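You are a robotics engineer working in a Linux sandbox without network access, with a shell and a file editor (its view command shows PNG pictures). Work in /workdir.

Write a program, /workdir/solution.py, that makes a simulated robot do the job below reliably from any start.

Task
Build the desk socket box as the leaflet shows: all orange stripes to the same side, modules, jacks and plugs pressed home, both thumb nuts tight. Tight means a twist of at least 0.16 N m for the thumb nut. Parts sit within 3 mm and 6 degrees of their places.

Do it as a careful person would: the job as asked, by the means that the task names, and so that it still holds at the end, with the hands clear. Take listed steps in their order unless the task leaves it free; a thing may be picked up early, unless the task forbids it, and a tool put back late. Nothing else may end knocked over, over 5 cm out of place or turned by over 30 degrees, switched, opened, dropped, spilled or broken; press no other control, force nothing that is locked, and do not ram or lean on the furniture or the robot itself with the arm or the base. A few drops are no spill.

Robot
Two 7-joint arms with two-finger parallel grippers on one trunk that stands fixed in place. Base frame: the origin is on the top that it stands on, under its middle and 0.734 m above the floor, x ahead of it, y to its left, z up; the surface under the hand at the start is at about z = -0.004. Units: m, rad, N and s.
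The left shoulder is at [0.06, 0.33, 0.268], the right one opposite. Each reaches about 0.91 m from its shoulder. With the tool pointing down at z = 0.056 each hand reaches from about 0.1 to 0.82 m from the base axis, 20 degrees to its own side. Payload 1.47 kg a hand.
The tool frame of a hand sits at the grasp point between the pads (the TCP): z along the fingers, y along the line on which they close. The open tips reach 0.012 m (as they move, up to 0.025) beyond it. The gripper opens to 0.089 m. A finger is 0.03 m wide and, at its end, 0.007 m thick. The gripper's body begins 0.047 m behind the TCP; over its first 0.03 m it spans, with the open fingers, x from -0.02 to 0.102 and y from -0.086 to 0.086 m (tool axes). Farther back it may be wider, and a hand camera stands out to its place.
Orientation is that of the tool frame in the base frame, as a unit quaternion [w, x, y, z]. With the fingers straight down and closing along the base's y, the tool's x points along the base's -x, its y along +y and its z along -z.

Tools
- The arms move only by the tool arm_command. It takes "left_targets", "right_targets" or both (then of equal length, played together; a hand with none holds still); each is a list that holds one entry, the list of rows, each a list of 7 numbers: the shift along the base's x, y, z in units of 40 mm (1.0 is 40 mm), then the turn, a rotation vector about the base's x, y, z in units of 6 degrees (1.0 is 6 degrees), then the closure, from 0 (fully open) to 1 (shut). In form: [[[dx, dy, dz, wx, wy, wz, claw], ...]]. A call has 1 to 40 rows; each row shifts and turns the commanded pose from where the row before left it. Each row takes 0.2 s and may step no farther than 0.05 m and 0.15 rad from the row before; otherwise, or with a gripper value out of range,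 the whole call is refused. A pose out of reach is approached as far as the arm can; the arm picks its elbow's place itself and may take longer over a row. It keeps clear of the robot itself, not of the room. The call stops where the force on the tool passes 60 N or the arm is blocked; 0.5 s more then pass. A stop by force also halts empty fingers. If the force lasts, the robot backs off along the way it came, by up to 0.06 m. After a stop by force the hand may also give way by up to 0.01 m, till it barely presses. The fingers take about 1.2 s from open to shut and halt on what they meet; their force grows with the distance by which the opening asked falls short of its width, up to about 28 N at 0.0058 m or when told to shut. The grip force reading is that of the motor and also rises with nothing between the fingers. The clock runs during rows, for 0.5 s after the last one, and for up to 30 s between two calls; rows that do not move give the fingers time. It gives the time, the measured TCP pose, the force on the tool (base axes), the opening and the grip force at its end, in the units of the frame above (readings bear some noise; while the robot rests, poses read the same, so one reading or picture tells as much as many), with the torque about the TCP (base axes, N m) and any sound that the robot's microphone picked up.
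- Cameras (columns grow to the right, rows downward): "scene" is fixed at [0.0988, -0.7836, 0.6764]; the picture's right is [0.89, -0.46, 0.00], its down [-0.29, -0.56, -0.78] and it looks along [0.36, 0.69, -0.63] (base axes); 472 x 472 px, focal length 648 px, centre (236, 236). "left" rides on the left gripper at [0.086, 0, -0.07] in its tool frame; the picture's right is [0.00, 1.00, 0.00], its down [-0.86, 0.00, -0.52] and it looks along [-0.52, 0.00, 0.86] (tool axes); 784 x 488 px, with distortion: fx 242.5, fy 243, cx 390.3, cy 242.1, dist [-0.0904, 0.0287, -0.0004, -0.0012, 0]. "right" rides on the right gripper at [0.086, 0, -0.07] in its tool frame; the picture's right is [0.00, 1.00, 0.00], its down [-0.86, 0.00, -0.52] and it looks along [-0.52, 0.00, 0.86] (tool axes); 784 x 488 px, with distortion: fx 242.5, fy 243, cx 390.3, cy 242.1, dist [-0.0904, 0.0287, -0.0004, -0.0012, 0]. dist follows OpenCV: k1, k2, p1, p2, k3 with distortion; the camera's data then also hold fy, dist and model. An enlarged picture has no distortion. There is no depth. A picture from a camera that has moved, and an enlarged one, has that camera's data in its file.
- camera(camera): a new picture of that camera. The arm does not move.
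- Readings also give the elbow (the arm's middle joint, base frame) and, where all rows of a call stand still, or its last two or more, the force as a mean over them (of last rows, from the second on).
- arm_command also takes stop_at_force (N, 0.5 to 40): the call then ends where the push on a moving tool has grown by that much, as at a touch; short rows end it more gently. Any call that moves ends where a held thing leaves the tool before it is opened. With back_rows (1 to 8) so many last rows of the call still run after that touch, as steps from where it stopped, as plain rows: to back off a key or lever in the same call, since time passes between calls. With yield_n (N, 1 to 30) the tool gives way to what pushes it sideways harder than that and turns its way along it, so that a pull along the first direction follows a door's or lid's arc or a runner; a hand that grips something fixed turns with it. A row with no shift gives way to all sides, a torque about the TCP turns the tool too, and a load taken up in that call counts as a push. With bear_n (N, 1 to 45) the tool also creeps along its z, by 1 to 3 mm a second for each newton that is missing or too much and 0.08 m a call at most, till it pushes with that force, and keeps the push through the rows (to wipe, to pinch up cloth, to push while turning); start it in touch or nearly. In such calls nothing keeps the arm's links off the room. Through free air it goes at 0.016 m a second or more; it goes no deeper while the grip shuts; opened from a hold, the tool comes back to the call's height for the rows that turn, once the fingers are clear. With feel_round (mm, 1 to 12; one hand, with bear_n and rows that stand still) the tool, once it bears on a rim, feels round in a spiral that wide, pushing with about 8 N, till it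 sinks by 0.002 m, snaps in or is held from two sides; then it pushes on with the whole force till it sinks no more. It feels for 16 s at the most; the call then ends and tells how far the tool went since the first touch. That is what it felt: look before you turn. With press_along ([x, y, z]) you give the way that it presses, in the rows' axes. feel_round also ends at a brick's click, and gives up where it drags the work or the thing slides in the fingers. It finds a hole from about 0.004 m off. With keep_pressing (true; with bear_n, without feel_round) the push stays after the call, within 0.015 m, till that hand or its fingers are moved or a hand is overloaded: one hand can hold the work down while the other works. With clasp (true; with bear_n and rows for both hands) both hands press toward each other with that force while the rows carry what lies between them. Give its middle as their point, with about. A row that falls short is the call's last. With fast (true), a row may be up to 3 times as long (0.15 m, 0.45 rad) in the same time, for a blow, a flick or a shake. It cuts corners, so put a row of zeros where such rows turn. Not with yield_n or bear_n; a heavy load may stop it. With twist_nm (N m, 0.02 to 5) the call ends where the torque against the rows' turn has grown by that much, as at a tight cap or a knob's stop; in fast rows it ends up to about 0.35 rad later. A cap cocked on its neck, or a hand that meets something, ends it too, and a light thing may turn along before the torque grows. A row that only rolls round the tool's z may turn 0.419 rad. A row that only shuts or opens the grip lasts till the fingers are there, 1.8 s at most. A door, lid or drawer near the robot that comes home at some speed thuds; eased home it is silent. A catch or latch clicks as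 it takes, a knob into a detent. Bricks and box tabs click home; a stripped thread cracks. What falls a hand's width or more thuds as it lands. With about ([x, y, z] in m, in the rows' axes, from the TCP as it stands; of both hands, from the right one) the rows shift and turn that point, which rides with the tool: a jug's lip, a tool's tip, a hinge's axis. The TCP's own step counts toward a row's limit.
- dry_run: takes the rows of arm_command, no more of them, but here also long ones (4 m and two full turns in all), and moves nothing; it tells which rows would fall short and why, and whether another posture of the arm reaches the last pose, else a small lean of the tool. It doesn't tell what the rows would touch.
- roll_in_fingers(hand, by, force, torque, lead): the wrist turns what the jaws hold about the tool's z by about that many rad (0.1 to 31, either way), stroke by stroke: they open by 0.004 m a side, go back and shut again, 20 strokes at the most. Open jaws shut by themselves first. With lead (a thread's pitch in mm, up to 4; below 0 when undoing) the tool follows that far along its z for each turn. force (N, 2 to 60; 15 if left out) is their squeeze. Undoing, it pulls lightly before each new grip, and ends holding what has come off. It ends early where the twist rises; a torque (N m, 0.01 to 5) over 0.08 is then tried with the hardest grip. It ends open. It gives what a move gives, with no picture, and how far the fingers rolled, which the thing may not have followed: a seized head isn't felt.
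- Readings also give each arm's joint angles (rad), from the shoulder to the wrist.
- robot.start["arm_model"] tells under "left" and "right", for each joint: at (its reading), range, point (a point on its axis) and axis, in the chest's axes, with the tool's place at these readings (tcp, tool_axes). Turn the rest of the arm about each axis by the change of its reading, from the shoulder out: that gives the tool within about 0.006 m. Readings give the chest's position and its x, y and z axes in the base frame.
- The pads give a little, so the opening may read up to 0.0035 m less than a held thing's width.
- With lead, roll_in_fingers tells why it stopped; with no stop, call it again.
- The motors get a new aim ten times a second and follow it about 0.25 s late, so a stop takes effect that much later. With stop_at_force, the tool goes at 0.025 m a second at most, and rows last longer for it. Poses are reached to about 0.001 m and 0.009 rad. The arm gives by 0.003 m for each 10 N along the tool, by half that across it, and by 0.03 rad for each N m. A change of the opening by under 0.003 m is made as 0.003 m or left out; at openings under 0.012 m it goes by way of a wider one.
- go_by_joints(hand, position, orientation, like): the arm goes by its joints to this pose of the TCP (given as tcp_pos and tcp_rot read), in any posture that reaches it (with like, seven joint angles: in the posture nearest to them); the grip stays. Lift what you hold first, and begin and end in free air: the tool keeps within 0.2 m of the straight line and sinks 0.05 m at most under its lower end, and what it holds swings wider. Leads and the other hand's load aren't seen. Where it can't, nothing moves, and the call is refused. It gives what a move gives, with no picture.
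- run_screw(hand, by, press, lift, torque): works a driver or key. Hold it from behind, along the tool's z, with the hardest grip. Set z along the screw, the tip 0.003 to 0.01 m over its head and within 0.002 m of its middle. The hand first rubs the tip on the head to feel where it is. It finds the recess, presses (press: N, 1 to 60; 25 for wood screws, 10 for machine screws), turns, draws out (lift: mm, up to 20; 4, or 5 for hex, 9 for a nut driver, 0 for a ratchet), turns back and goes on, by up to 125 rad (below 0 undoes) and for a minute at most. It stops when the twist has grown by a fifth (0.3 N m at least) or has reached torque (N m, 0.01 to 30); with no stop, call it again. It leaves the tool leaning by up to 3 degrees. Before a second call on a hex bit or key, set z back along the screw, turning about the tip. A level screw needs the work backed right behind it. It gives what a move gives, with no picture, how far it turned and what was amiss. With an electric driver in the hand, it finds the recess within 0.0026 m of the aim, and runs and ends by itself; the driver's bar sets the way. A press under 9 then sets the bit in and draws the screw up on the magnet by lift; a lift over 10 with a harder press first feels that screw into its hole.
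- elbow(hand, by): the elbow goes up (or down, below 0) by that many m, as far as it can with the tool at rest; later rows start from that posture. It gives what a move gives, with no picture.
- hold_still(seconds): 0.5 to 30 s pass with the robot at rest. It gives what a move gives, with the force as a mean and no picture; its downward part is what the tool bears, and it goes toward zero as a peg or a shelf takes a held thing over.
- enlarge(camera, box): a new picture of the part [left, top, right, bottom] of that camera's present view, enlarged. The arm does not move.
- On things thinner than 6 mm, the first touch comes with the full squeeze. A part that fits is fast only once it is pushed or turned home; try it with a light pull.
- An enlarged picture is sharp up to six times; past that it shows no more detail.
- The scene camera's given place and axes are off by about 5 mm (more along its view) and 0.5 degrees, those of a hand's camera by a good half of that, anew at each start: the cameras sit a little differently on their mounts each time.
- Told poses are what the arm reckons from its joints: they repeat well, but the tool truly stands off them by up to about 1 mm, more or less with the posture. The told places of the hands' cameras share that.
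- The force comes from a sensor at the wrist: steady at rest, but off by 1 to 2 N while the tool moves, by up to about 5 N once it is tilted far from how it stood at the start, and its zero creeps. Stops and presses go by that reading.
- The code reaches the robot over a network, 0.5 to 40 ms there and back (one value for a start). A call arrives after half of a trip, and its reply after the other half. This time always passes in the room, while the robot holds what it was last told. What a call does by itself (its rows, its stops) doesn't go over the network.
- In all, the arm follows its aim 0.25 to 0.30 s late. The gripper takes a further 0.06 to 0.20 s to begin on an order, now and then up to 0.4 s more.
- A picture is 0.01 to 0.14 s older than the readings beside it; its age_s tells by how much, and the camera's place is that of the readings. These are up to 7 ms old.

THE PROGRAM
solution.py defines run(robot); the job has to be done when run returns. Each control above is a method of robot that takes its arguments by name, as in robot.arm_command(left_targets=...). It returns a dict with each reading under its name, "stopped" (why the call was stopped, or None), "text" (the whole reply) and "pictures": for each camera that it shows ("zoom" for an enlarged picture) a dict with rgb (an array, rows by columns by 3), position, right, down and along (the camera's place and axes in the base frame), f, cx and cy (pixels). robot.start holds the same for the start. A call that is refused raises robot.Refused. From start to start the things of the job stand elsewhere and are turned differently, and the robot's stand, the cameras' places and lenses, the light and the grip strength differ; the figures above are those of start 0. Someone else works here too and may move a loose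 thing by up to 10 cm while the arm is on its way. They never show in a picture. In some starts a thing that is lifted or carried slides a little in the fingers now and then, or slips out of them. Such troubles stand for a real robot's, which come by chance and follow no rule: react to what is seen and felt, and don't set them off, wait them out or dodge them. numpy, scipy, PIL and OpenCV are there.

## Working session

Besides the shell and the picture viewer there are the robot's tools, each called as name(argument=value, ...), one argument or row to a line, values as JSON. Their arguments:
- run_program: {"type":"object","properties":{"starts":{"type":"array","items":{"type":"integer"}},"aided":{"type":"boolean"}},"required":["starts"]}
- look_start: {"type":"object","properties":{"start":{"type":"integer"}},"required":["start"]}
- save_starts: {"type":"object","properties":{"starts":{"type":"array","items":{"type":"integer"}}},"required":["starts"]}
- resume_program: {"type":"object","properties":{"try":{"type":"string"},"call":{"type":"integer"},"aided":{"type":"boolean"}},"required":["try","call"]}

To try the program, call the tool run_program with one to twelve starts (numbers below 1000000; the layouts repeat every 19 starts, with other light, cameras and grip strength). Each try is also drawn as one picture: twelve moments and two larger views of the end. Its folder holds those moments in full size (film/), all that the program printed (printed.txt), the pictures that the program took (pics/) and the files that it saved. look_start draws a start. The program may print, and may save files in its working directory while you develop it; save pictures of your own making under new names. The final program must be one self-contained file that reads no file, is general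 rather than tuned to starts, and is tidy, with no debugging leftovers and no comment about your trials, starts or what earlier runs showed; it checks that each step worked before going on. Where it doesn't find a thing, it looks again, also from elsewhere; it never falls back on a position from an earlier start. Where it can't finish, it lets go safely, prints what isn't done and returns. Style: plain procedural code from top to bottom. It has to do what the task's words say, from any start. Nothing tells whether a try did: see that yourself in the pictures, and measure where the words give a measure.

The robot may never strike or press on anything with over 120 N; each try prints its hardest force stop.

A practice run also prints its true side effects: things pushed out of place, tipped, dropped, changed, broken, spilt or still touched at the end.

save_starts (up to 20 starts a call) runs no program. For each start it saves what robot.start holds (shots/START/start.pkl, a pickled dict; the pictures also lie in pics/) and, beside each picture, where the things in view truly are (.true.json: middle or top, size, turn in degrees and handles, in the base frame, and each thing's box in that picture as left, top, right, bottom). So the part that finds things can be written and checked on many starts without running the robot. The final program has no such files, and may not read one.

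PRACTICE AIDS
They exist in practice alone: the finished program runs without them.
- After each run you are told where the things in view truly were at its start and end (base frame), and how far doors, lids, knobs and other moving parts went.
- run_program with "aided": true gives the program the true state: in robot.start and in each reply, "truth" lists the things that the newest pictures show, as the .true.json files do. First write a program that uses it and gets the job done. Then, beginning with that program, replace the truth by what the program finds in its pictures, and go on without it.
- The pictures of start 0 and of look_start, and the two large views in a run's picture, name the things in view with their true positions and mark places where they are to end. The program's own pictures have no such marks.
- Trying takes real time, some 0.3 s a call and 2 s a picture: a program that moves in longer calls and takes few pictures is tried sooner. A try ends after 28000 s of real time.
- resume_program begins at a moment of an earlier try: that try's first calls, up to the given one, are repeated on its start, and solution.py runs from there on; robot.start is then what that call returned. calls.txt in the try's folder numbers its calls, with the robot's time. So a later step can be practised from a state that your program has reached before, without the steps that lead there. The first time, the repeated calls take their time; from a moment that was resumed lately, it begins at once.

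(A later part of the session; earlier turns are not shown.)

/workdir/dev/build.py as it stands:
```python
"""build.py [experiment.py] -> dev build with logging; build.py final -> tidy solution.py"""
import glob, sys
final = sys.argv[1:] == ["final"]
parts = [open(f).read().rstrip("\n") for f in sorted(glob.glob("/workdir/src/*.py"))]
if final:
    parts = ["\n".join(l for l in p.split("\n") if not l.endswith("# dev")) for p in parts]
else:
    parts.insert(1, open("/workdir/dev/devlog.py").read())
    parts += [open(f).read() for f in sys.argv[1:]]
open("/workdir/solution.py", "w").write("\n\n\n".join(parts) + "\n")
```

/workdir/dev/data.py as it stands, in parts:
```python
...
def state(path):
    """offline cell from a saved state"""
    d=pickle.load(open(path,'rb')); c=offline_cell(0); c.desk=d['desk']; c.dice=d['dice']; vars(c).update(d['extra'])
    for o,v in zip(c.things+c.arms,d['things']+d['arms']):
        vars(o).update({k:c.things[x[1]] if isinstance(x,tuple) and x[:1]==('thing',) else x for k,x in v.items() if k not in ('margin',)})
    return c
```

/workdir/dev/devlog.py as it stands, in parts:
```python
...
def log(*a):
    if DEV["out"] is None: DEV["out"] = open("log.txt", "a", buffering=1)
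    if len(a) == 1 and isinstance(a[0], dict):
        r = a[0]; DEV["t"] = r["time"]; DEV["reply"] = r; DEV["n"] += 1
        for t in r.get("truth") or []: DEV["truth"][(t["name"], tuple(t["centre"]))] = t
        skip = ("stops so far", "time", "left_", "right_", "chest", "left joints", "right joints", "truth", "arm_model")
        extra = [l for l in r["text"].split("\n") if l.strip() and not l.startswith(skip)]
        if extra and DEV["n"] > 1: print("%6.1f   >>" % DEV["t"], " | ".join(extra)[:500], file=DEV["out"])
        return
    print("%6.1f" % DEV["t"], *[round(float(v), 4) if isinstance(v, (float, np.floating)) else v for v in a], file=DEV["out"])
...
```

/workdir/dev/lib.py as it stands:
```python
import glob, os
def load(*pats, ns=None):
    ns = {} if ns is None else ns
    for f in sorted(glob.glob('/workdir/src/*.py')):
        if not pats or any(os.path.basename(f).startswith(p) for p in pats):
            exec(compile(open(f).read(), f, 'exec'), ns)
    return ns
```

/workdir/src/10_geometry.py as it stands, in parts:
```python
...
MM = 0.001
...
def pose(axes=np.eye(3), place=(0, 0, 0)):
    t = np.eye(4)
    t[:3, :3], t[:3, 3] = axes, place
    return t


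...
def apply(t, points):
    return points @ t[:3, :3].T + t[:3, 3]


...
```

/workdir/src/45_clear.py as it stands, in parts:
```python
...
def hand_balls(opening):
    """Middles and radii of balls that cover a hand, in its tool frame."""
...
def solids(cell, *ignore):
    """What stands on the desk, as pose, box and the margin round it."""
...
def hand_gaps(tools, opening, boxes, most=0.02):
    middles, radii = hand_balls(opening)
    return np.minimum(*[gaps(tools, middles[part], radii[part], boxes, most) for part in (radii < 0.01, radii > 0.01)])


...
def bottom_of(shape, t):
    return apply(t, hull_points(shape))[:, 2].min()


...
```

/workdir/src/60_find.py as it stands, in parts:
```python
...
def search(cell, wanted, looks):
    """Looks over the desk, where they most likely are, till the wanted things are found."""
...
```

```bash
cd /workdir; python3 dev/build.py dev/e_run.py; timeout 500 python3 dev/fake.py 0 2>&1 | tail -5 | cut -c1-200; cat dev/d3.py | head -30
```

```text
Not done: switch module, white socket module, red socket module, charging module, data module, phone module, yellow jack, green jack, purple jack, red jack, end cap, end cap, thumb nut, thumb nut, cha
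exec(open('/workdir/dev/data.py').read())
verbose=os.environ.get('V')
def log(*a):
    if verbose and not isinstance(a[0],dict): print(*[round(float(v),2) if isinstance(v,(float,np.floating)) else v for v in a])
def compare(c,T):
    out=[]
    for p in c.things:
        if p.pose is None: out.append('%s MISSING'%p.name); continue
        x=apply(p.pose,(p.shape['lo']+p.shape['hi'])/2); t=min(T,key=lambda t:np.linalg.norm(x[:2]-t['centre'][:2])); d=np.linalg.norm(x[:2]-t['centre'][:2])
        dy=abs(wrap(np.arctan2(p.pose[1,0],p.pose[0,0])-t['yaw']*DEG))/DEG if t['tilt']<5 and 'nut' not in p.name and 'light' not in p.name else 0
        ok=p.name.split()[-1] in t['name'] and d<.004 and dy<4
        out.append('%.0f'%(100*p.rating) if ok or p.name in('leaflet','stand') or 'nut' in p.name and d>.03 else '[%s %.2f ?%s %.0fmm %.0fdeg]'%(p.name,p.rating,t['name'],d/MM,dy))
    return ' '.join(out)
for s in map(int,sys.argv[1:]):
    run=f'runs/013_start{s}'; M=metas(run); c=offline_cell(s); T=list(pickle.load(open(run+'/truth.pkl','rb')).values()); ims=[]; t0=time.time()
    d=pickle.load(open(glob.glob(run+'/state/*.pkl')[0],'rb')); c.housing.pose=d['things'][0]['pose']; c.housing.rating=1; c.desk=d['desk']
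    for n in range(8,len(M)+1):
        v=attach(c,get_view(run,n,M)); log('view',n); take_in(c,v); im=image(v); v['frames']=v['frames'][:0]
        for p in c.things:
            if p.pose is not None: draw(v,p.shape,p.pose,im,r=2)
        cv2.putText(im,str(n),(10,40),0,1,(0,255,255),2); ims.append(im)
        if all(p.pose is not None for p in c.things): break
    print(s,n,'%.0fs'%(time.time()-t0),'desk %.1f'%(c.desk/MM),T[0]['foot_top_z'][0],compare(c,T))
    sheet(ims[:12],3,.62,'v/s%d.png'%s)
```

```bash
cd /workdir; (python3 dev/d3.py 1 2 4 6 7 & python3 dev/d3.py 13 15 16 17 18; wait) | cut -c1-260
```

```text
1 14 34s desk -1.4 -0.001 100 81 98 100 89 80 73 86 94 57 74 81 90 99 90 87 83 70 67 86
2 20 62s desk -8.6 -0.009 [housing 1.00 ?socket housing 65mm 0deg] 61 92 91 88 87 83 85 89 78 85 89 81 90 69 74 72 51 [adaptor 0.00 ?power adaptor 18mm 0deg] 56
4 19 49s desk -1.9 -0.002 100 66 97 88 88 97 83 90 98 86 94 66 86 90 96 80 70 75 68 67
6 15 40s desk -6.2 -0.007 100 59 70 92 82 97 82 88 80 78 75 82 85 99 96 72 75 66 66 59
7 12 23s desk -8.9 -0.008 100 75 96 91 91 93 91 84 91 88 89 83 91 89 100 81 70 85 76 68
13 14 35s desk -3.4 -0.004 100 62 61 90 white socket module MISSING 87 charging module MISSING 75 81 85 69 81 83 97 end cap MISSING 86 93 charger MISSING [adaptor 0.54 ?power adaptor 17mm 0deg] 73
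15 19 55s desk -6.2 -0.006 100 66 81 67 93 91 88 83 82 80 94 81 90 100 94 88 83 75 [adaptor 0.62 ?power adaptor 19mm 0deg] 68
16 19 46s desk -1.0 -0.001 100 62 92 86 80 91 87 90 74 85 74 84 79 95 94 83 65 71 69 61
17 25 65s desk -8.8 -0.008 100 85 72 90 72 85 90 data module MISSING 83 66 81 85 83 95 0 77 76 66 76 73
18 14 21s desk -5.6 -0.005 100 66 100 86 80 89 91 86 82 85 65 89 72 94 98 59 57 74 61 67
```

run_program(
  starts=[26,30,32,33,35,38],
)

```text
start 26: the program ran to its end; ended at 1503 s after 883 calls; force stops 0; side effects: none; picture: runs/030_start26/film.png
truly, at the start (base frame, m): socket housing middle [0.265, -0.114, 0.019], turned -96.0 degrees; end cap middle [0.227, -0.369, 0.012], turned -34.0 degrees; end cap middle [0.107, -0.12, 0.012], turned 166.0 degrees; switch module middle [0.499, 0.305, 0.01], turned -25.0 degrees; socket module middle [0.405, 0.024, 0.008], turned -52.0 degrees; socket module middle [0.104, -0.009, 0.008], turned -12.0 degrees; charging module middle [0.37, 0.219, 0.008], turned 110.0 degrees; data module middle [0.513, 0.154, 0.008], turned 6.0 degrees; phone module middle [0.237, 0.254, 0.008], turned 115.0 degrees; network jack middle [0.452, 0.126, 0.001], turned 7.0 degrees; network jack middle [0.155, -0.167, 0.001], turned -46.0 degrees; network jack middle [0.399, -0.102, 0.001], turned -130.0 degrees; network jack middle [0.397, -0.159, 0.001], turned 154.0 degrees; tablet charger middle [0.342, -0.275, 0.005], turned -80.0 degrees; power adaptor middle [0.237, -0.585, 0.007], turned -115.0 degrees; stick light middle [0.322, -0.494, 0.031], turned -105.0 degrees
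truly, at the end (base frame, m): socket housing middle [0.261, -0.028, 0.019], turned -86.0 degrees; end cap middle [0.272, -0.195, 0.018], turned -88.0 degrees; switch module middle [0.253, 0.091, 0.032], turned -86.0 degrees; socket module middle [0.256, 0.043, 0.031], turned -86.0 degrees; socket module middle [0.26, -0.005, 0.031], turned -86.0 degrees; charging module middle [0.263, -0.052, 0.031], turned -86.0 degrees; data module middle [0.266, -0.1, 0.031], turned -86.0 degrees; phone module middle [0.27, -0.148, 0.031], turned -86.0 degrees; network jack middle [0.267, -0.09, 0.044], turned -86.0 degrees; network jack middle [0.269, -0.111, 0.044], turned 94.0 degrees; network jack middle [0.271, -0.138, 0.044], turned 94.0 degrees; network jack middle [0.272, -0.159, 0.044], turned -86.0 degrees; tablet charger middle [0.342, -0.275, 0.005], turned -80.0 degrees; power adaptor middle [0.237, -0.585, 0.007], turned -115.0 degrees; stick light middle [0.322, -0.494, 0.031], turned -105.0 degrees; thumb nut middle [0.25, 0.13, 0.045], turned -109.0 degrees
Not done: thumb nut, charger, adaptor, stick light

start 30: the program ran to its end; ended at 1450 s after 950 calls; force stops 2, the hardest at 60 N; side effects: none; picture: runs/030_start30/film.png
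truly, at the start (base frame, m): socket housing middle [0.305, -0.181, 0.025], turned 94.0 degrees; end cap middle [0.376, -0.133, 0.018], turned 1.0 degrees; end cap middle [0.272, -0.535, 0.018], turned 85.0 degrees; switch module middle [0.326, 0.067, 0.016], turned 94.0 degrees; socket module middle [0.096, 0.032, 0.014], turned 12.0 degrees; socket module middle [0.514, 0.348, 0.014], turned -153.0 degrees; charging module middle [0.502, 0.228, 0.014], turned 86.0 degrees; data module middle [0.405, 0.077, 0.014], turned -135.0 degrees; phone module middle [0.085, 0.173, 0.014], turned -81.0 degrees; network jack middle [0.437, -0.157, 0.006], turned 30.0 degrees; network jack middle [0.166, -0.13, 0.006], turned -105.0 degrees; network jack middle [0.184, 0.06, 0.006], turned 77.0 degrees; network jack middle [0.178, -0.294, 0.006], turned -119.0 degrees; tablet charger middle [0.319, -0.454, 0.011], turned -89.0 degrees; power adaptor middle [0.408, -0.239, 0.013], turned 32.0 degrees; stick light middle [0.439, -0.534, 0.037], turned -85.0 degrees
truly, at the end (base frame, m): socket housing middle [0.305, -0.181, 0.025], turned 94.0 degrees; end cap middle [0.318, -0.347, 0.024], turned -86.0 degrees; end cap middle [0.294, -0.015, 0.024], turned 94.0 degrees; switch module middle [0.314, -0.3, 0.038], turned 94.0 degrees; socket module middle [0.311, -0.253, 0.036], turned 94.0 degrees; socket module middle [0.307, -0.205, 0.036], turned 94.0 degrees; charging module middle [0.304, -0.157, 0.036], turned 94.0 degrees; data module middle [0.3, -0.109, 0.036], turned 94.0 degrees; phone module middle [0.297, -0.061, 0.036], turned 94.0 degrees; network jack middle [0.299, -0.12, 0.049], turned 94.0 degrees; network jack middle [0.298, -0.099, 0.049], turned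 -86.0 degrees; network jack middle [0.296, -0.072, 0.049], turned 94.0 degrees; network jack middle [0.294, -0.051, 0.049], turned 94.0 degrees; tablet charger middle [0.309, -0.253, 0.064], turned -86.0 degrees; power adaptor middle [0.305, -0.205, 0.068], turned -86.0 degrees; stick light middle [0.296, -0.158, 0.066], turned 94.0 degrees
The socket box is built.

start 32: the program ran to its end; ended at 1751 s after 1093 calls; force stops 2, the hardest at 60 N; side effects: none; picture: runs/030_start32/film.png
truly, at the start (base frame, m): socket housing middle [0.321, -0.001, 0.023], turned -85.0 degrees; end cap middle [0.306, -0.243, 0.016], turned 166.0 degrees; end cap middle [0.44, -0.457, 0.016], turned -90.0 degrees; switch module middle [0.128, 0.108, 0.014], turned -37.0 degrees; socket module middle [0.429, 0.35, 0.012], turned -137.0 degrees; socket module middle [0.248, 0.317, 0.012], turned 53.0 degrees; charging module middle [0.567, 0.342, 0.012], turned 116.0 degrees; data module middle [0.33, 0.389, 0.012], turned 171.0 degrees; phone module middle [0.246, 0.468, 0.012], turned 158.0 degrees; network jack middle [0.215, 0.246, 0.004], turned -69.0 degrees; network jack middle [0.315, 0.285, 0.004], turned -165.0 degrees; network jack middle [0.166, 0.031, 0.004], turned -133.0 degrees; network jack middle [0.36, 0.24, 0.004], turned -70.0 degrees; tablet charger middle [0.101, -0.141, 0.009], turned 42.0 degrees; power adaptor middle [0.4, -0.122, 0.014], turned -25.0 degrees; stick light middle [0.464, -0.36, 0.035], turned -80.0 degrees
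truly, at the end (base frame, m): socket housing middle [0.316, 0.008, 0.023], turned -86.0 degrees; end cap middle [0.306, 0.174, 0.022], turned 93.0 degrees; end cap middle [0.327, -0.158, 0.022], turned -86.0 degrees; switch module middle [0.309, 0.128, 0.036], turned -86.0 degrees; socket module middle [0.312, 0.08, 0.034], turned -86.0 degrees; socket module middle [0.315, 0.032, 0.034], turned -86.0 degrees; charging module middle [0.318, -0.016, 0.034], turned -86.0 degrees; data module middle [0.321, -0.064, 0.034], turned -86.0 degrees; phone module middle [0.324, -0.111, 0.034], turned -86.0 degrees; network jack middle [0.322, -0.053, 0.047], turned 94.0 degrees; network jack middle [0.324, -0.074, 0.047], turned -86.0 degrees; network jack middle [0.325, -0.101, 0.047], turned 94.0 degrees; network jack middle [0.327, -0.122, 0.047], turned 93.0 degrees; tablet charger middle [0.314, 0.08, 0.062], turned -86.0 degrees; power adaptor middle [0.317, 0.033, 0.066], turned 94.0 degrees; stick light middle [0.326, -0.016, 0.065], turned 93.0 degrees
The socket box is built.

start 33: the program ran to its end; ended at 2021 s after 1281 calls; force stops 1, the hardest at 60 N; side effects: none; picture: runs/030_start33/film.png
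truly, at the start (base frame, m): socket housing middle [0.191, -0.153, 0.02], turned -99.0 degrees; end cap middle [0.303, -0.307, 0.013], turned 89.0 degrees; end cap middle [0.407, -0.622, 0.013], turned 129.0 degrees; switch module middle [0.583, 0.144, 0.011], turned 30.0 degrees; socket module middle [0.207, 0.122, 0.009], turned -176.0 degrees; socket module middle [0.305, 0.307, 0.009], turned 123.0 degrees; charging module middle [0.342, 0.054, 0.009], turned 104.0 degrees; data module middle [0.447, 0.062, 0.009], turned 132.0 degrees; phone module middle [0.321, 0.173, 0.009], turned 130.0 degrees; network jack middle [0.338, -0.19, 0.002], turned -89.0 degrees; network jack middle [0.452, 0.187, 0.002], turned -174.0 degrees; network jack middle [0.41, -0.184, 0.002], turned -153.0 degrees; network jack middle [0.342, -0.143, 0.002], turned -92.0 degrees; tablet charger middle [0.208, -0.467, 0.006], turned -111.0 degrees; power adaptor middle [0.286, -0.43, 0.013], turned 13.0 degrees; stick light middle [0.405, -0.523, 0.032], turned -83.0 degrees
truly, at the end (base frame, m): socket housing middle [0.269, -0.114, 0.02], turned -78.0 degrees; end cap middle [0.235, 0.049, 0.019], turned 103.0 degrees; end cap middle [0.304, -0.277, 0.019], turned -78.0 degrees; switch module middle [0.245, 0.003, 0.033], turned -78.0 degrees; socket module middle [0.255, -0.043, 0.032], turned -78.0 degrees; socket module middle [0.264, -0.09, 0.032], turned -78.0 degrees; charging module middle [0.274, -0.137, 0.032], turned -78.0 degrees; data module middle [0.284, -0.184, 0.032], turned -78.0 degrees; phone module middle [0.294, -0.231, 0.032], turned -78.0 degrees; network jack middle [0.284, -0.174, 0.045], turned 102.0 degrees; network jack middle [0.289, -0.194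, 0.045], turned -78.0 degrees; network jack middle [0.294, -0.221, 0.045], turned 103.0 degrees; network jack middle [0.298, -0.241, 0.045], turned -78.0 degrees; tablet charger middle [0.257, -0.043, 0.059], turned -78.0 degrees; power adaptor middle [0.266, -0.09, 0.063], turned -78.0 degrees; stick light middle [0.368, -0.11, 0.003], turned 138.0 degrees
Not done: stick light

start 35: the program ran to its end; ended at 1472 s after 955 calls; force stops 0; side effects: none; picture: runs/030_start35/film.png
truly, at the start (base frame, m): socket housing middle [0.315, -0.078, 0.026], turned -75.0 degrees; end cap middle [0.399, -0.468, 0.019], turned -53.0 degrees; end cap middle [0.368, -0.372, 0.019], turned -30.0 degrees; switch module middle [0.391, 0.407, 0.017], turned -44.0 degrees; socket module middle [0.484, 0.208, 0.015], turned 82.0 degrees; socket module middle [0.105, -0.073, 0.015], turned -143.0 degrees; charging module middle [0.394, 0.075, 0.015], turned -64.0 degrees; data module middle [0.159, 0.138, 0.015], turned 69.0 degrees; phone module middle [0.176, -0.017, 0.015], turned -16.0 degrees; network jack middle [0.14, -0.254, 0.007], turned -47.0 degrees; network jack middle [0.237, 0.241, 0.007], turned 162.0 degrees; network jack middle [0.422, -0.151, 0.007], turned 165.0 degrees; network jack middle [0.349, 0.245, 0.007], turned -24.0 degrees; tablet charger middle [0.175, -0.139, 0.012], turned 102.0 degrees; power adaptor middle [0.304, -0.555, 0.014], turned 71.0 degrees; stick light middle [0.493, -0.405, 0.038], turned -77.0 degrees
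truly, at the end (base frame, m): socket housing middle [0.311, -0.079, 0.026], turned -76.0 degrees; end cap middle [0.35, -0.24, 0.025], turned -76.0 degrees; end cap middle [0.272, 0.083, 0.025], turned 104.0 degrees; switch module middle [0.283, 0.038, 0.039], turned -76.0 degrees; socket module middle [0.294, -0.009, 0.037], turned -76.0 degrees; socket module middle [0.305, -0.056, 0.037], turned -76.0 degrees; charging module middle [0.317, -0.102, 0.037], turned -76.0 degrees; data module middle [0.328, -0.149, 0.037], turned -76.0 degrees; phone module middle [0.34, -0.196, 0.037], turned -76.0 degrees; network jack middle [0.328, -0.138, 0.05], turned 104.0 degrees; network jack middle [0.333, -0.159, 0.05], turned 104.0 degrees; network jack middle [0.339, -0.185, 0.05], turned 104.0 degrees; network jack middle [0.344, -0.205, 0.05], turned 104.0 degrees; power adaptor middle [0.307, -0.055, 0.069], turned 104.0 degrees; stick light middle [0.326, -0.102, 0.068], turned -76.0 degrees; thumb nut middle [0.274, 0.075, 0.052], turned 49.0 degrees
The socket box is built.

start 38: the program ran to its end; ended at 2119 s after 1341 calls; force stops 0; side effects: none; picture: runs/030_start38/film.png
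truly, at the start (base frame, m): socket housing middle [0.222, -0.149, 0.023], turned -180.0 degrees; end cap middle [0.263, -0.271, 0.016], turned -37.0 degrees; end cap middle [0.339, -0.355, 0.016], turned -75.0 degrees; switch module middle [0.415, 0.382, 0.014], turned -27.0 degrees; socket module middle [0.306, -0.054, 0.012], turned 153.0 degrees; socket module middle [0.376, 0.233, 0.012], turned -103.0 degrees; charging module middle [0.319, 0.301, 0.012], turned 0.0 degrees; data module middle [0.181, 0.298, 0.012], turned 69.0 degrees; phone module middle [0.376, 0.042, 0.012], turned 166.0 degrees; network jack middle [0.275, 0.09, 0.004], turned 135.0 degrees; network jack middle [0.401, 0.297, 0.004], turned -26.0 degrees; network jack middle [0.586, -0.327, 0.004], turned -118.0 degrees; network jack middle [0.439, -0.149, 0.004], turned 30.0 degrees; tablet charger middle [0.456, -0.203, 0.009], turned 84.0 degrees; power adaptor middle [0.383, -0.042, 0.011], turned 16.0 degrees; stick light middle [0.43, -0.43, 0.035], turned -98.0 degrees
truly, at the end (base frame, m): socket housing middle [0.29, -0.126, 0.023], turned 163.0 degrees; end cap middle [0.131, -0.078, 0.022], turned 163.0 degrees; end cap middle [0.449, -0.173, 0.022], turned -17.0 degrees; switch module middle [0.405, -0.16, 0.036], turned 163.0 degrees; socket module middle [0.359, -0.147, 0.034], turned 163.0 degrees; socket module middle [0.313, -0.133, 0.034], turned 163.0 degrees; charging module middle [0.267, -0.119, 0.034], turned 163.0 degrees; data module middle [0.221, -0.105, 0.034], turned 163.0 degrees; phone module middle [0.175, -0.091, 0.034], turned 163.0 degrees; network jack middle [0.231, -0.11, 0.047], turned 163.0 degrees; network jack middle [0.211, -0.104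, 0.047], turned -17.0 degrees; network jack middle [0.185, -0.096, 0.047], turned -17.0 degrees; network jack middle [0.165, -0.09, 0.047], turned 163.0 degrees; tablet charger middle [0.359, -0.149, 0.062], turned -17.0 degrees; power adaptor middle [0.313, -0.135, 0.066], turned -17.0 degrees; stick light middle [0.251, -0.12, 0.065], turned -17.0 degrees
Not done: stick light
```

```bash
cd /workdir; dev/B 030 | sed 's/[0-9]* SLID:[a-z ]*\( x2\)\?; //g'
```

```text
start26: 327 found no clear way for right arm; 450 found no clear way for left arm; 554 felt:green jack; 592 right arm didn't arrive: None; 671 felt:purple jack; 723 right arm didn't arrive: None; 730 red jack needs another grasp; 797 felt:red jack; 1142 nut isn't on its stud; 1184 can't find thumb nut x9; 1502 END cpu 239
start30: 439 felt:yellow jack; 513 felt:green jack; 586 found no clear way for left arm; 708 end cap isn't what it seemed; 1271 adaptor isn't where it was; 1290 adaptor needs another grasp; 1303 adaptor isn't where it was; 1388 can't find adaptor; 1449 END cpu 137
start32: 463 found no clear way for right arm; 488 something lies where yellow jack was to be put down; 953 found no clear way for left arm x2; 1577 adaptor needs another grasp x3; 1659 adaptor needs another grasp; 1723 felt:adaptor; 1751 END cpu 183
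start33: 167 end cap isn't where it was; 172 end cap needs another grasp; 614 something lies where yellow jack was to be put down; 991 felt:red jack; 1538 charger needs another grasp; 1660 adaptor isn't what it seemed; 1672 adaptor isn't where it was; 1711 felt:adaptor; 1742 stick light isn't where it was x2; 1801 can't find stick light; 1833 stick light isn't what it seemed; 1861 can't find stick light; 1872 stick light isn't what it seemed; 1901 can't find stick light; 1913 stick light isn't what it seemed; 1944 can't find stick light; 1999 stick light didn't go in; 2021 END cpu 209
start35: 554 fingers missed purple jack; 672 right arm didn't arrive: None x6; 1472 END cpu 108
start38: 126 charger isn't where it was; 373 found no clear way for right arm; 599 a pose is out of right arm's reach; 687 felt:green jack; 816 felt:purple jack; 894 felt:red jack; 956 end cap sits badly in fingers; 1049 end cap didn't go in; 1058 SLID:end cap x3; 1738 right arm didn't arrive: None; 1832 stick light isn't home; 1870 can't find stick light x9; 2119 END cpu 201
```

View /workdir/runs/030_start30/film.png

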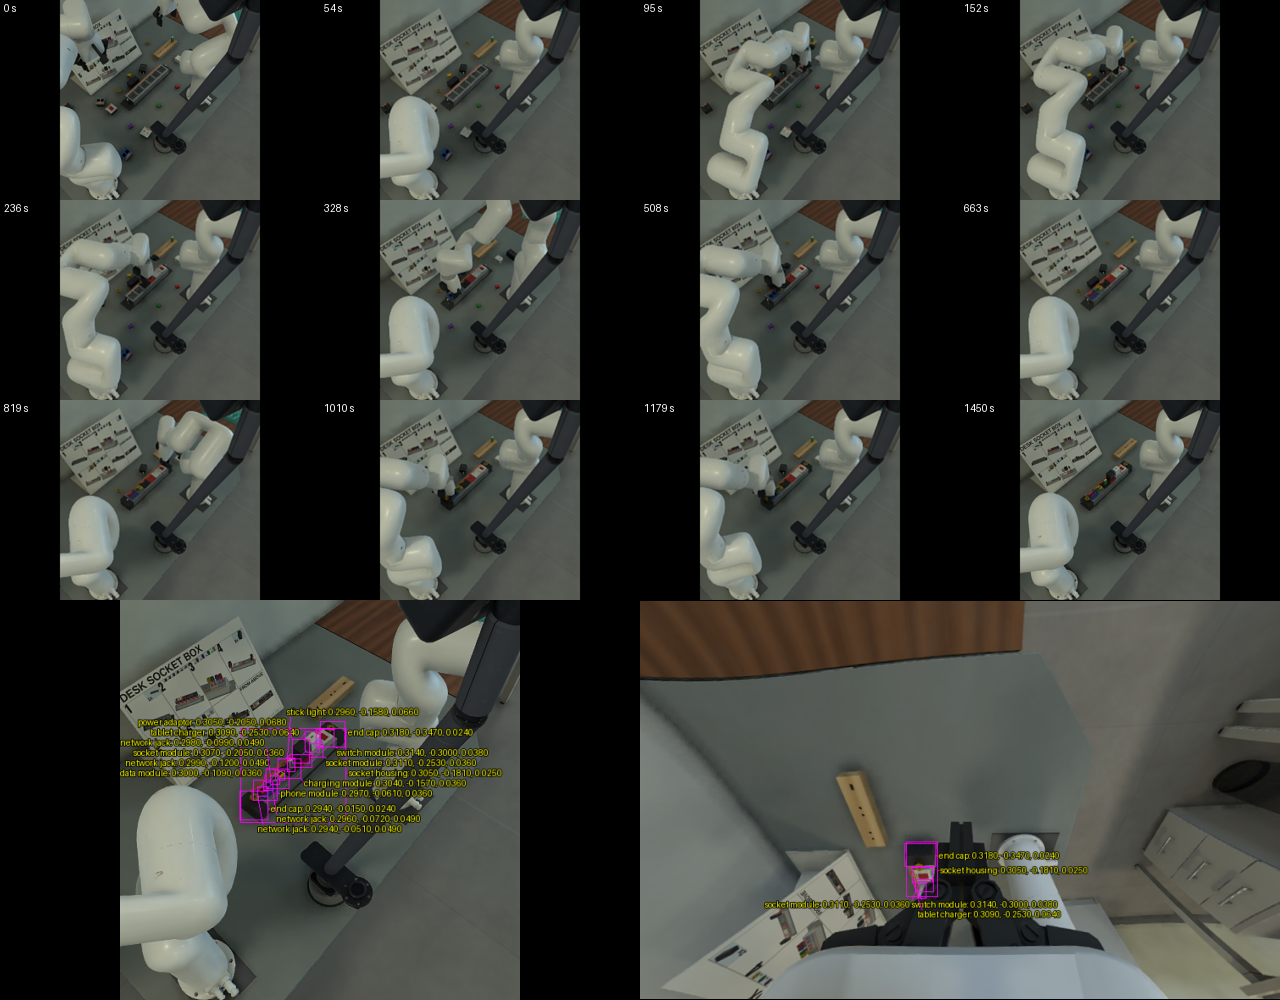

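```bash
cd /workdir; cat > dev/T <<'E'
#!/usr/bin/env python3
"""T run t0 t1 [width] [all]: the log between two times"""
import sys,glob,re
r=sorted(glob.glob('/workdir/runs/%s*'%sys.argv[1]),key=len)[0]; w=int(sys.argv[4]) if len(sys.argv)>4 else 150; pics=[]
for l in open(r+'/log.txt'):
    try: t=float(l[:6])
    except ValueError: pass
    if not float(sys.argv[2])<=t<=float(sys.argv[3]): continue
    l=re.sub(r' +',' ',l.strip()); l=re.sub(r'; the commanded pose.*','',l); l=l.replace(': the force on the tool changed by as much as was asked',' TOUCH'); l=re.sub(r' \([a-z]* hand\)','',l); l=re.sub(r'(\.\d\d)\d+',r'\1',l) if 'travel' not in l and 'search' not in l and 'refused' not in l else l; l=l.replace('[ ','[').replace(' ]',']')
    if ' picture ' in l: pics.append(l.split()[2]); continue
    if len(sys.argv)<6 and re.search('blob| check| long| travel |STATE',l): continue
    print(l[:w]+(' {p%s}'%','.join(pics) if pics else '')); pics=[]
E
chmod +x dev/T; dev/T 030_start38 1790 1835; dev/T 030_start33 1735 1775 150 all | grep -v -e blob -e travel; dev/T 030_start26 1050 1143 | grep -e seen
```

```text
1790.3 pressed [313.5 -136.9 128.6] [-1. 3.4 23.6] 0.0 [-2.05 2.45 -27.]
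1791.7 >> heard: snap
1791.7 pressed [311.9 -136.5 124.3] [-2.5 0.9 23.3] 0.0 [-2.55 4.15 -31.5]
1796.5 >> stopped in row 13 TOUCH
1796.5 press touch [-0.33 -0.42 0.13] [-0.2 0.2 0.8]
1798.4 ===== stick light
1798.4 plan stick light 0.54 direct 0.54 here 0.18 there 0.16
1808.6 inspect stick light -> stick light 0.65 [0.03 0.04 -0.09] [0.27 -0.16 0.80] {p202,203}
1814.1 gripped stick light 10.1 of 10.0 off [-0.59 0.23 0.03] [-0.22 -0.08 0.15] [0.3 0.2 0.5] 28.3
1815.5 load stick light 0.49 [0.02 -0.07 0.00] [-0.01 0.13 -0.00] or 0.79 [-2.15 -0.06 3.90] 6.58 {p204}
1815.5 SLID
1819.6 load stick light 0.61 [0.01 0.00 0.00] [0.03 -0.02 -0.00] or 0.64 [0.52 0.00 -0.63] -0.61 {p205}
1819.6 seat seen 0.93 [0.70 -0.08 0.83] 0.12 {p206}
1821.6 lined up [-0.83 -0.41 13.51] [0.04 -0.05 0.29] lean 6.81
1824.2 inserted [-0.05 0.15 1.41] [0.6 -1. 2.3]
1832.0 press touch [-0.13 0.01 -6.23] [0. 0. 0.1]
1832.9 SETBACK the stick light isn't home
1735.8 >> hardest press of base, trunk or arm so far: 61 N | stopped in row 12 TOUCH
1735.8 press touch [-0.2 -0.16 0.11] [0. 0. 0.5]
1736.8 >> hardest press of base, trunk or arm so far: 61 N
1737.8 >> hardest press of base, trunk or arm so far: 61 N
1737.8 STATE done adaptor call 1075
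1737.8 ===== stick light
1737.8 plan stick light 0.48 direct 0.48 here 0.17 there 0.16
1740.7 >> hardest press of base, trunk or arm so far: 61 N
1742.0 >> hardest press of base, trunk or arm so far: 61 N
1742.0 check stick light 0.00 {p201}
1742.0 SETBACK the stick light isn't where it was
1743.5 >> hardest press of base, trunk or arm so far: 61 N
1743.5 STATE setback stick light call 1079
1745.1 >> hardest press of base, trunk or arm so far: 61 N
1745.1 ===== stick light
1745.1 search ['stick light'] [0.38 -0.525 0.009]
1746.8 >> hardest press of base, trunk or arm so far: 61 N
1746.8 check stick light 0.00 {p202}
1746.8 check stick light 0.03
1746.8 search ['stick light'] [0.38 0.105 0.009]
1749.8 >> hardest press of base, trunk or arm so far: 61 N
1750.6 >> hardest press of base, trunk or arm so far: 61 N
1750.6 search ['stick light'] [0.291 0.405 0.009] {p203}
1753.5 >> hardest press of base, trunk or arm so far: 61 N
1755.9 >> hardest press of base, trunk or arm so far: 61 N
1757.5 >> hardest press of base, trunk or arm so far: 61 N
1758.3 >> hardest press of base, trunk or arm so far: 61 N
1758.3 search ['stick light'] [0.232 -0.375 0.009] {p204}
1760.5 >> hardest press of base, trunk or arm so far: 61 N
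1763.0 >> hardest press of base, trunk or arm so far: 61 N
1763.8 >> hardest press of base, trunk or arm so far: 61 N
1763.8 check stick light 0.0 {p205}
1763.8 check stick light 0.65
1763.8 plan stick light 0.48 direct 0.48 here 0.17 there 0.16
1767.9 >> hardest press of base, trunk or arm so far: 61 N
1768.7 >> hardest press of base, trunk or arm so far: 61 N
1768.7 check stick light 0.12 {p206}
1768.7 SETBACK the stick light isn't where it was
1770.1 >> hardest press of base, trunk or arm so far: 61 N
1770.1 STATE setback stick light call 1098
1771.7 >> hardest press of base, trunk or arm so far: 61 N
1771.7 ===== stick light
1771.7 search ['stick light'] [0.41 -0.555 0.009]
1773.2 >> hardest press of base, trunk or arm so far: 61 N
1773.2 check stick light 0.07 {p207}
1773.2 search ['stick light'] [0.38 0.105 0.009]
1072.8 seat seen 0.86 [-0.25 -0.17 0.07] 0.04 {p133}
1072.8 nut seen 0.94 [-0.02 0.13 0.53] 11.72
1085.3 seat seen 0.85 [0.01 0.15 0.07] -0.03 {p134}
1085.3 nut seen 0.90 [-0.03 0.14 0.07] 25.87
1090.9 seat seen 0.86 [0.09 -0.00 0.11] -0.00 {p135}
1090.9 nut seen 0.82 [-0.02 0.13 0.08] 21.68
1095.7 seat seen 0.85 [-0.21 0.02 0.25] 0.05 {p136}
1095.7 nut seen 0.86 [-0.03 0.12 0.06] 21.69
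1118.1 seat seen 0.65 [-1.1 0.34 -0.08] -0.24 {p141}
1142.8 seat seen 0.45 [-7.05 6.47 0.65] 0.82 {p142}
1142.8 nut seen 0.21 [-0.00 -0.11 5.75] 13.45
```

```bash
cd /workdir; sed -i 's/skip = ("stops so far",/skip = ("hardest press", "stops so far",/' dev/devlog.py; sed -i "s/    if ' picture ' in l:/    l=re.sub(r'hardest press of base, trunk or arm so far: \\\\d+ N( \\\\| )?','',l)\n    if l.rstrip().endswith('>>'): continue\n    if ' picture ' in l:/" dev/T; dev/T 030_start26 1100 1143; grep -m1 -B4 'hardest press' runs/030_start33/log.txt | cut -c1-250; cat > dev/V <<'E'
#!/usr/bin/env python3
"""V run cols scale n.. (a non-number switches the run): sheet of pictures -> v/a.png"""
import sys,glob,cv2,numpy as np
find=lambda s: sorted(glob.glob('/workdir/runs/%s*'%s),key=len)[0]
run=find(sys.argv[1]); n=int(sys.argv[2]); k=float(sys.argv[3]); ims=[]
for i in sys.argv[4:]:
    if not i.isdigit(): run=find(i); continue
    im=cv2.imread('%s/z/%03d.jpg'%(run,int(i))).astype(float); im=(255*(im/np.percentile(im,99.5)).clip(0,1)**.75).astype(np.uint8)
    im=cv2.resize(im,None,fx=k,fy=k,interpolation=cv2.INTER_AREA); cv2.putText(im,i,(3,16),0,.55,(255,0,255),2); ims.append(im)
while len(ims)%n: ims.append(ims[0]*0)
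cv2.imwrite('/workdir/v/a.png',np.vstack([np.hstack(ims[i:i+n]) for i in range(0,len(ims),n)]))
E
dev/V 030_start38 4 0.4 203 204 205 207 030_start33 201 202 205 206 030_start26 139 140 141 142
```

```text
1106.3 inspect thumb nut -> thumb nut 0.99 [0.51 0.12 0.10] [-0.00 0.08 0.22] {p137,138}
1111.7 gripped thumb nut 23.9 of 24.2 off [0.03 -0.05 -0.35] [0.28 -0.22 0.09] [0.8 -0.7 0.1] 27.8
1113.1 load thumb nut 0.83 [0.07 -0.00 0.05] [-0.02 -0.04 0.00] or 0.83 [0.10 -0. 0.03] -0.30 {p139}
1118.1 load thumb nut 0.85 [0.01 -0.00 0.01] [-0.00 -0.00 0.00] or 0.85 [0.33 -0.00 -0.27] 0.22 {p140}
1118.1 seat seen 0.65 [-1.1 0.34 -0.08] -0.24 {p141}
1122.8 nut touch [-0.05 0.21 3.47]
1127.9 nut pull 6.0 [0.53 -2.47 2.96]
1132.4 strokes left 0.00 [-145. -205.]
1142.8 seat seen 0.45 [-7.05 6.47 0.65] 0.82 {p142}
1142.8 nut seen 0.21 [-0.00 -0.11 5.75] 13.45
1142.8 SETBACK the nut isn't on its stud
 610.0   picture 83 right
 610.0 load yellow jack 0.7712 [ 0.016  0.007 -0.067] [-0.035  0.034  0.01 ] or 0.7719 [ 0.782 -0.006 -0.891] 0.5823
 610.0   picture 84 right
 610.0   blob black [424. 300.] data module 0.0432
 614.3   >> the right wrist leant on something, up to 61 N | hardest press of base, trunk or arm so far: 61 N | stopped in row 12 (right hand): the arm was blocked (hand on something outside); the commanded pose is now the measured one
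```

View /workdir/v/a.png

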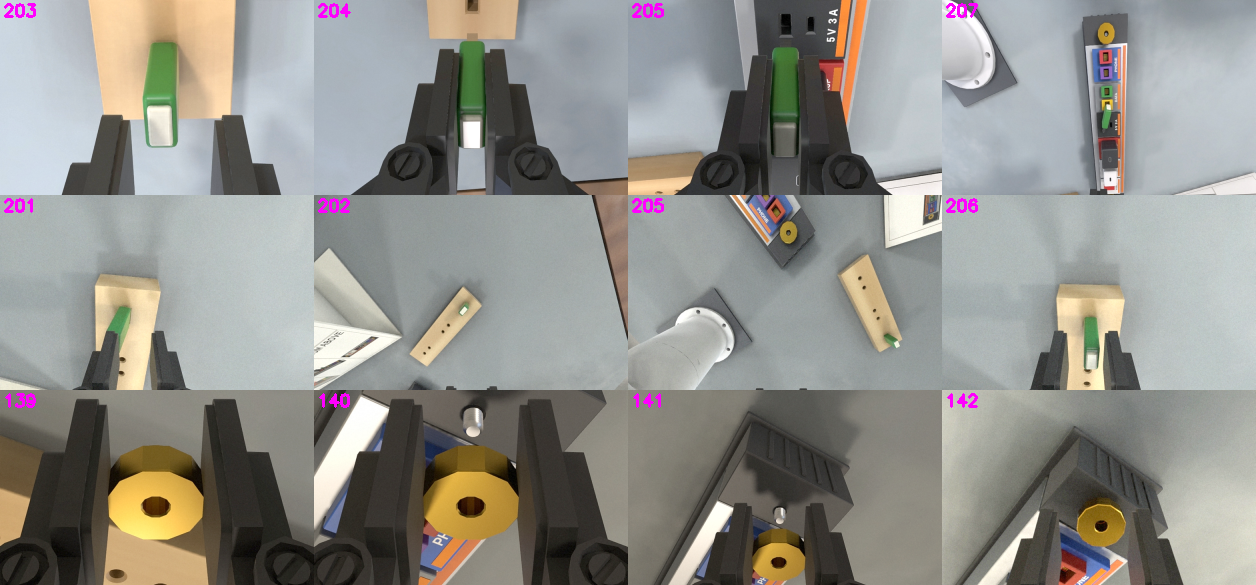

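```bash
cd /workdir; for s in 30 32 35; do grep -A14 'plan stick light' runs/030_start$s/log.txt >/dev/null; t=$(grep 'plan stick light' runs/030_start$s/log.txt | tail -1 | cut -c1-6); dev/T 030_start$s $t 9999 | grep -e load -e insert -e snap -e press -e push; done; grep -h -e 'leant' -e 'passed 60' -e 'force on the tool [^c]' -e blocked runs/030*/log.txt | cut -c1-170; cat > /tmp/t.py <<'E'
exec(open('/workdir/dev/data.py').read())
for run,t in (('030_start33',614),('030_start32',488)):
  for f in sorted(glob.glob('runs/%s/state/*.pkl'%run)):
    d=pickle.load(open(f,'rb'))
    if abs(d['t']-t)<3:
        c=state(f); a=[a for a in c.arms if a.held][0]
        m,r=hand_balls(a.width); z=apply(a.tool,m)[:,2]-r-c.desk; i=np.argsort(z+ (r<0.012))[:3]
        print(a.tool,a.width,m[i]/MM,z[i]/MM,z.min()/MM,a.force,a.moment, hand_gaps(a.tool[None],a.width,solids(c)), bottom_of(a.held.shape,a.tool@a.in_hand)-c.desk)
E
python3 /tmp/t.py
```

```text
1317.7 load stick light 0.57 [0.00 0.02 -0.03] [0.32 0.09 -0.01] or 0.78 [-2.35 0.10 3.41] 8.41 {p155}
1324.7 load stick light 0.87 [0.05 0.00 0.00] [-0.18 -0.00 0.01] or 0.87 [0.96 -0.01 -1.06] -0.69 {p156}
1329.3 inserted [0.31 -1.28 4.37] [-4. -0.2 9.3]
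1330.7 pushed [0.24 -0.88 4.47] [-0.8 1.6 0.9]
1332.7 pushed [0.42 -0.76 4.38] [-0.6 2. 0.6]
1334.6 pushed [1.73 -0.53 -0.89] [-6.6 2.7 13.9]
1342.0 press touch [0.33 0.32 6.15] [0.4 0.1 0.8]
1343.3 pressed [297.9 -156.5 119.7] [0.2 -0.1 8.] 0.0 [0.2 0.05 -4.5]
1344.7 pressed [298.8 -154.7 118.4] [-0.3 1.3 13.4] 0.0 [0.3 0. -9.]
1346.0 pressed [299.2 -153.6 117.] [-1.3 0.7 18.8] 0.0 [0.15 0.65 -13.5]
1347.4 pressed [299.4 -152.2 116.5] [-4.5 0.1 27.6] 0.0 [-0.5 1. -18.]
1348.8 pressed [299.3 -151. 116.4] [-3.7 -0.5 34.6] 0.0 [-2.75 1.05 -22.5]
1350.1 pressed [299.1 -150.7 116.2] [-4.2 -1.4 42.8] 0.0 [-4.6 0.8 -27.]
1351.5 >> heard: snap
1351.5 pressed [297.5 -151. 114.4] [-5.4 -1.6 49.8] 0.0 [-6.7 0.1 -31.5]
1356.0 press touch [0.13 0.32 0.85] [0.1 0. 0.6]
1413.0 load adaptor 0.42 [-0.01 -0.02 -0.12] [-0.02 0.03 0.] or 0.81 [1.29 0.00 1.94] -1.22 {p167}
1419.2 load adaptor 0.65 [0.06 -0.01 -0.07] [0.01 0.06 -0.00] or 0.68 [0.09 -0.00 -0.13] 0.43 {p168}
1423.3 inserted [0.27 -0.51 18.49] [-0.9 0.2 -0.8]
1425.5 pushed [-0.06 -2.35 8.52] [-4.3 -0.3 4.3]
1434.4 press touch [1.01 0.05 9.12] [-0.3 0. 0.2]
1435.8 pressed [306. -205.2 133.3] [-1.4 -0.9 4.6] 0.0 [-0.15 0. -4.5]
1437.1 pressed [305.9 -205.5 131.8] [-2.1 -2.5 11.] 0.0 [-0.85 -0.45 -9.]
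1438.5 pressed [305.7 -205.6 130.5] [-2.2 -2. 17.1] 0.0 [-1.9 -1.7 -13.5]
1439.8 >> heard: snap
1439.8 pressed [305.3 -206.1 127.] [-1.7 -0.2 17.2] 0.0 [-3. -2.7 -18.]
1443.9 press touch [0.81 -0.24 1.22] [-0.1 -0.3 0.4]
1618.0 load stick light 0.36 [0.02 -0.04 0.05] [-0.24 -0.04 0.00] or 0.71 [-3.87 0.28 5.85] 5.54 {p177}
1625.1 load stick light 0.64 [-0.00 -0.00 -0.00] [0.08 0.00 -0.01] or 0.77 [-3.86 0.37 5.12] 3.91 {p178}
1629.7 inserted [-0.56 0.14 2.25] [-0.6 1.3 3.8]
1636.0 press touch [-0.12 0.05 7.68] [-0.1 0. 0.7]
1637.4 pressed [326.2 -12.7 119.5] [0. 0.2 4.6] 0.0 [-0.05 0. -4.5]
1638.7 pressed [327.4 -11.7 118.5] [0.2 0.5 9.8] 0.0 [-0.05 0.1 -9.]
1640.1 pressed [328. -10.1 116.4] [0. 1.7 13.5] 0.0 [0.05 0.35 -13.5]
1641.5 >> heard: snap
1641.5 pressed [328. -9.5 113.] [-0.6 1.5 15.5] 0.0 [0.05 1.2 -18.]
1645.6 press touch [0.07 0.95 0.38] [0. 0.2 0.9]
1674.8 load adaptor 0.16 [-0.20 0.00 0.00] [0.01 0.05 0.01] or 0.78 [-1.51 -0.03 1.67] -0.77 {p184}
1680.2 load adaptor 0.80 [0.05 -0.00 -0.06] [-0.03 -0.02 -0.01] or 0.79 [0.08 -0.00 -0.11] 0.02 {p185}
1705.5 load adaptor 0.47 [0.17 0.04 0.26] [0.10 -0.05 0.01] or 0.85 [-0.32 0.02 2.13] -2.71 {p189}
1711.1 load adaptor 0.88 [-0.01 -0.03 -0.00] [-0.05 -0.02 0.00] or 0.88 [0.00 -0.03 -0.01] -0.08 {p190}
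1715.7 inserted [-0.73 -0.23 17.86] [1.4 -0.7 1.]
1717.6 pushed [-0.45 -0.62 17.83] [1. -0.7 1.7]
1730.3 press touch [-0.25 -0.01 13.22] [-0.3 0. 0.9]
1731.7 pressed [317.7 34.1 137.7] [-1.8 -0.6 8.2] 0.0 [-0.15 0. -4.5]
1733.0 pressed [316.9 32.9 132.4] [-2.3 -1.2 5.8] 0.0 [-1.05 -0.3 -9.]
1734.4 pressed [316.8 33.4 130.] [-0.4 -1.3 10.4] 0.0 [-2.2 -0.9 -13.5]
1735.7 pressed [317. 33.9 129.5] [-2.2 -1.2 16.3] 0.0 [-2.4 -1.55 -18.]
1737.1 pressed [316.7 34.5 128.7] [-2.2 -1.5 21.7] 0.0 [-3.5 -2.15 -22.5]
1738.4 >> heard: snap
1738.4 pressed [316.7 33.3 124.8] [-1.4 -4.5 22.5] 0.0 [-4.6 -2.9 -27.]
1743.1 press touch [-0.15 0.08 0.12] [-0.3 -0.4 0.6]
1439.8 load stick light 0.53 [0.10 -0.10 0.07] [-0.03 0.05 -0.00] or 0.74 [-4.83 -0.05 5.90] 6.28 {p147}
1443.4 load stick light 0.70 [0.04 0.00 0.02] [-0.08 0.05 0.00] or 0.74 [-0.98 -0.05 1.53] 1.72 {p148}
1448.1 inserted [-0.51 0.44 2.45] [-2. 0.7 5.5]
1455.8 press touch [0.57 0.04 8.19] [-0.2 -0.1 0.4]
1457.2 pressed [325.4 -99.5 121.4] [0.2 0.2 5.2] 0.0 [-0.1 -0.05 -4.5]
1458.6 pressed [326.9 -98.4 119.9] [0.1 0.4 10.1] 0.0 [0. 0.05 -9.]
1460.0 >> heard: snap
1460.0 pressed [326.7 -97.5 116.5] [-0.7 1.4 11.8] 0.0 [0.05 0.25 -13.5]
1463.9 press touch [0.27 -0.06 1.49] [-0.3 0.1 1.1]
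 451.7   >> heard: snap | stopped in row 4 (left hand): the force on the tool passed its limit at 60 N (the readings are from after the stop); the commanded pose is now t
1260.1   >> heard: snap | stopped in row 3 (right hand): the force on the tool passed its limit at 60 N (the readings are from after the stop); the commanded pose is now 
 620.6   >> heard: snap | stopped in row 5 (left hand): the force on the tool passed its limit at 60 N (the readings are from after the stop); the commanded pose is now t
1558.6   >> heard: snap | stopped in row 4 (right hand): the force on the tool passed its limit at 60 N (the readings are from after the stop); the commanded pose is now 
 614.3   >> the right wrist leant on something, up to 61 N | hardest press of base, trunk or arm so far: 61 N | stopped in row 12 (right hand): the arm was blocked (hand 
1614.6   >> heard: snap | hardest press of base, trunk or arm so far: 61 N | stopped in row 4 (left hand): the force on the tool passed its limit at 60 N (the readings ar
1738.2   >> the right forearm leant on something, up to 29 N
1739.2   >> the right forearm leant on something, up to 13 N
1740.8   >> the right forearm leant on something, up to 13 N
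[[-0.163  0.955 -0.246  0.507]
 [ 0.381  0.292  0.877  0.267]
 [ 0.91   0.049 -0.412  0.063]
 [ 0.     0.     0.     1.   ]] 0.0189 [[-38.    -10.    -95.   ]
 [-38.     10.    -95.   ]
 [  0.    -21.45  -22.042]] [52.45  53.438 63.402] 44.027164265551285 [ 0.3 -0.1 -1.1] [0.13 0.05 0.03] [0.02] 0.037591691692665574
[[ 0.622  0.727 -0.292  0.501]
 [ 0.706 -0.681 -0.192  0.076]
 [-0.338 -0.087 -0.937  0.081]
 [ 0.     0.     0.     1.   ]] 0.0239 [[  0.     23.95  -22.122]
 [  0.    -23.95  -22.122]
 [  0.     37.95  -36.122]] [89.438 93.611 99.338] 54.69010673362008 [-2.6  0.   0.9] [ 0.06 -0.31  0.17] [0.02] 0.0506947643566004
```

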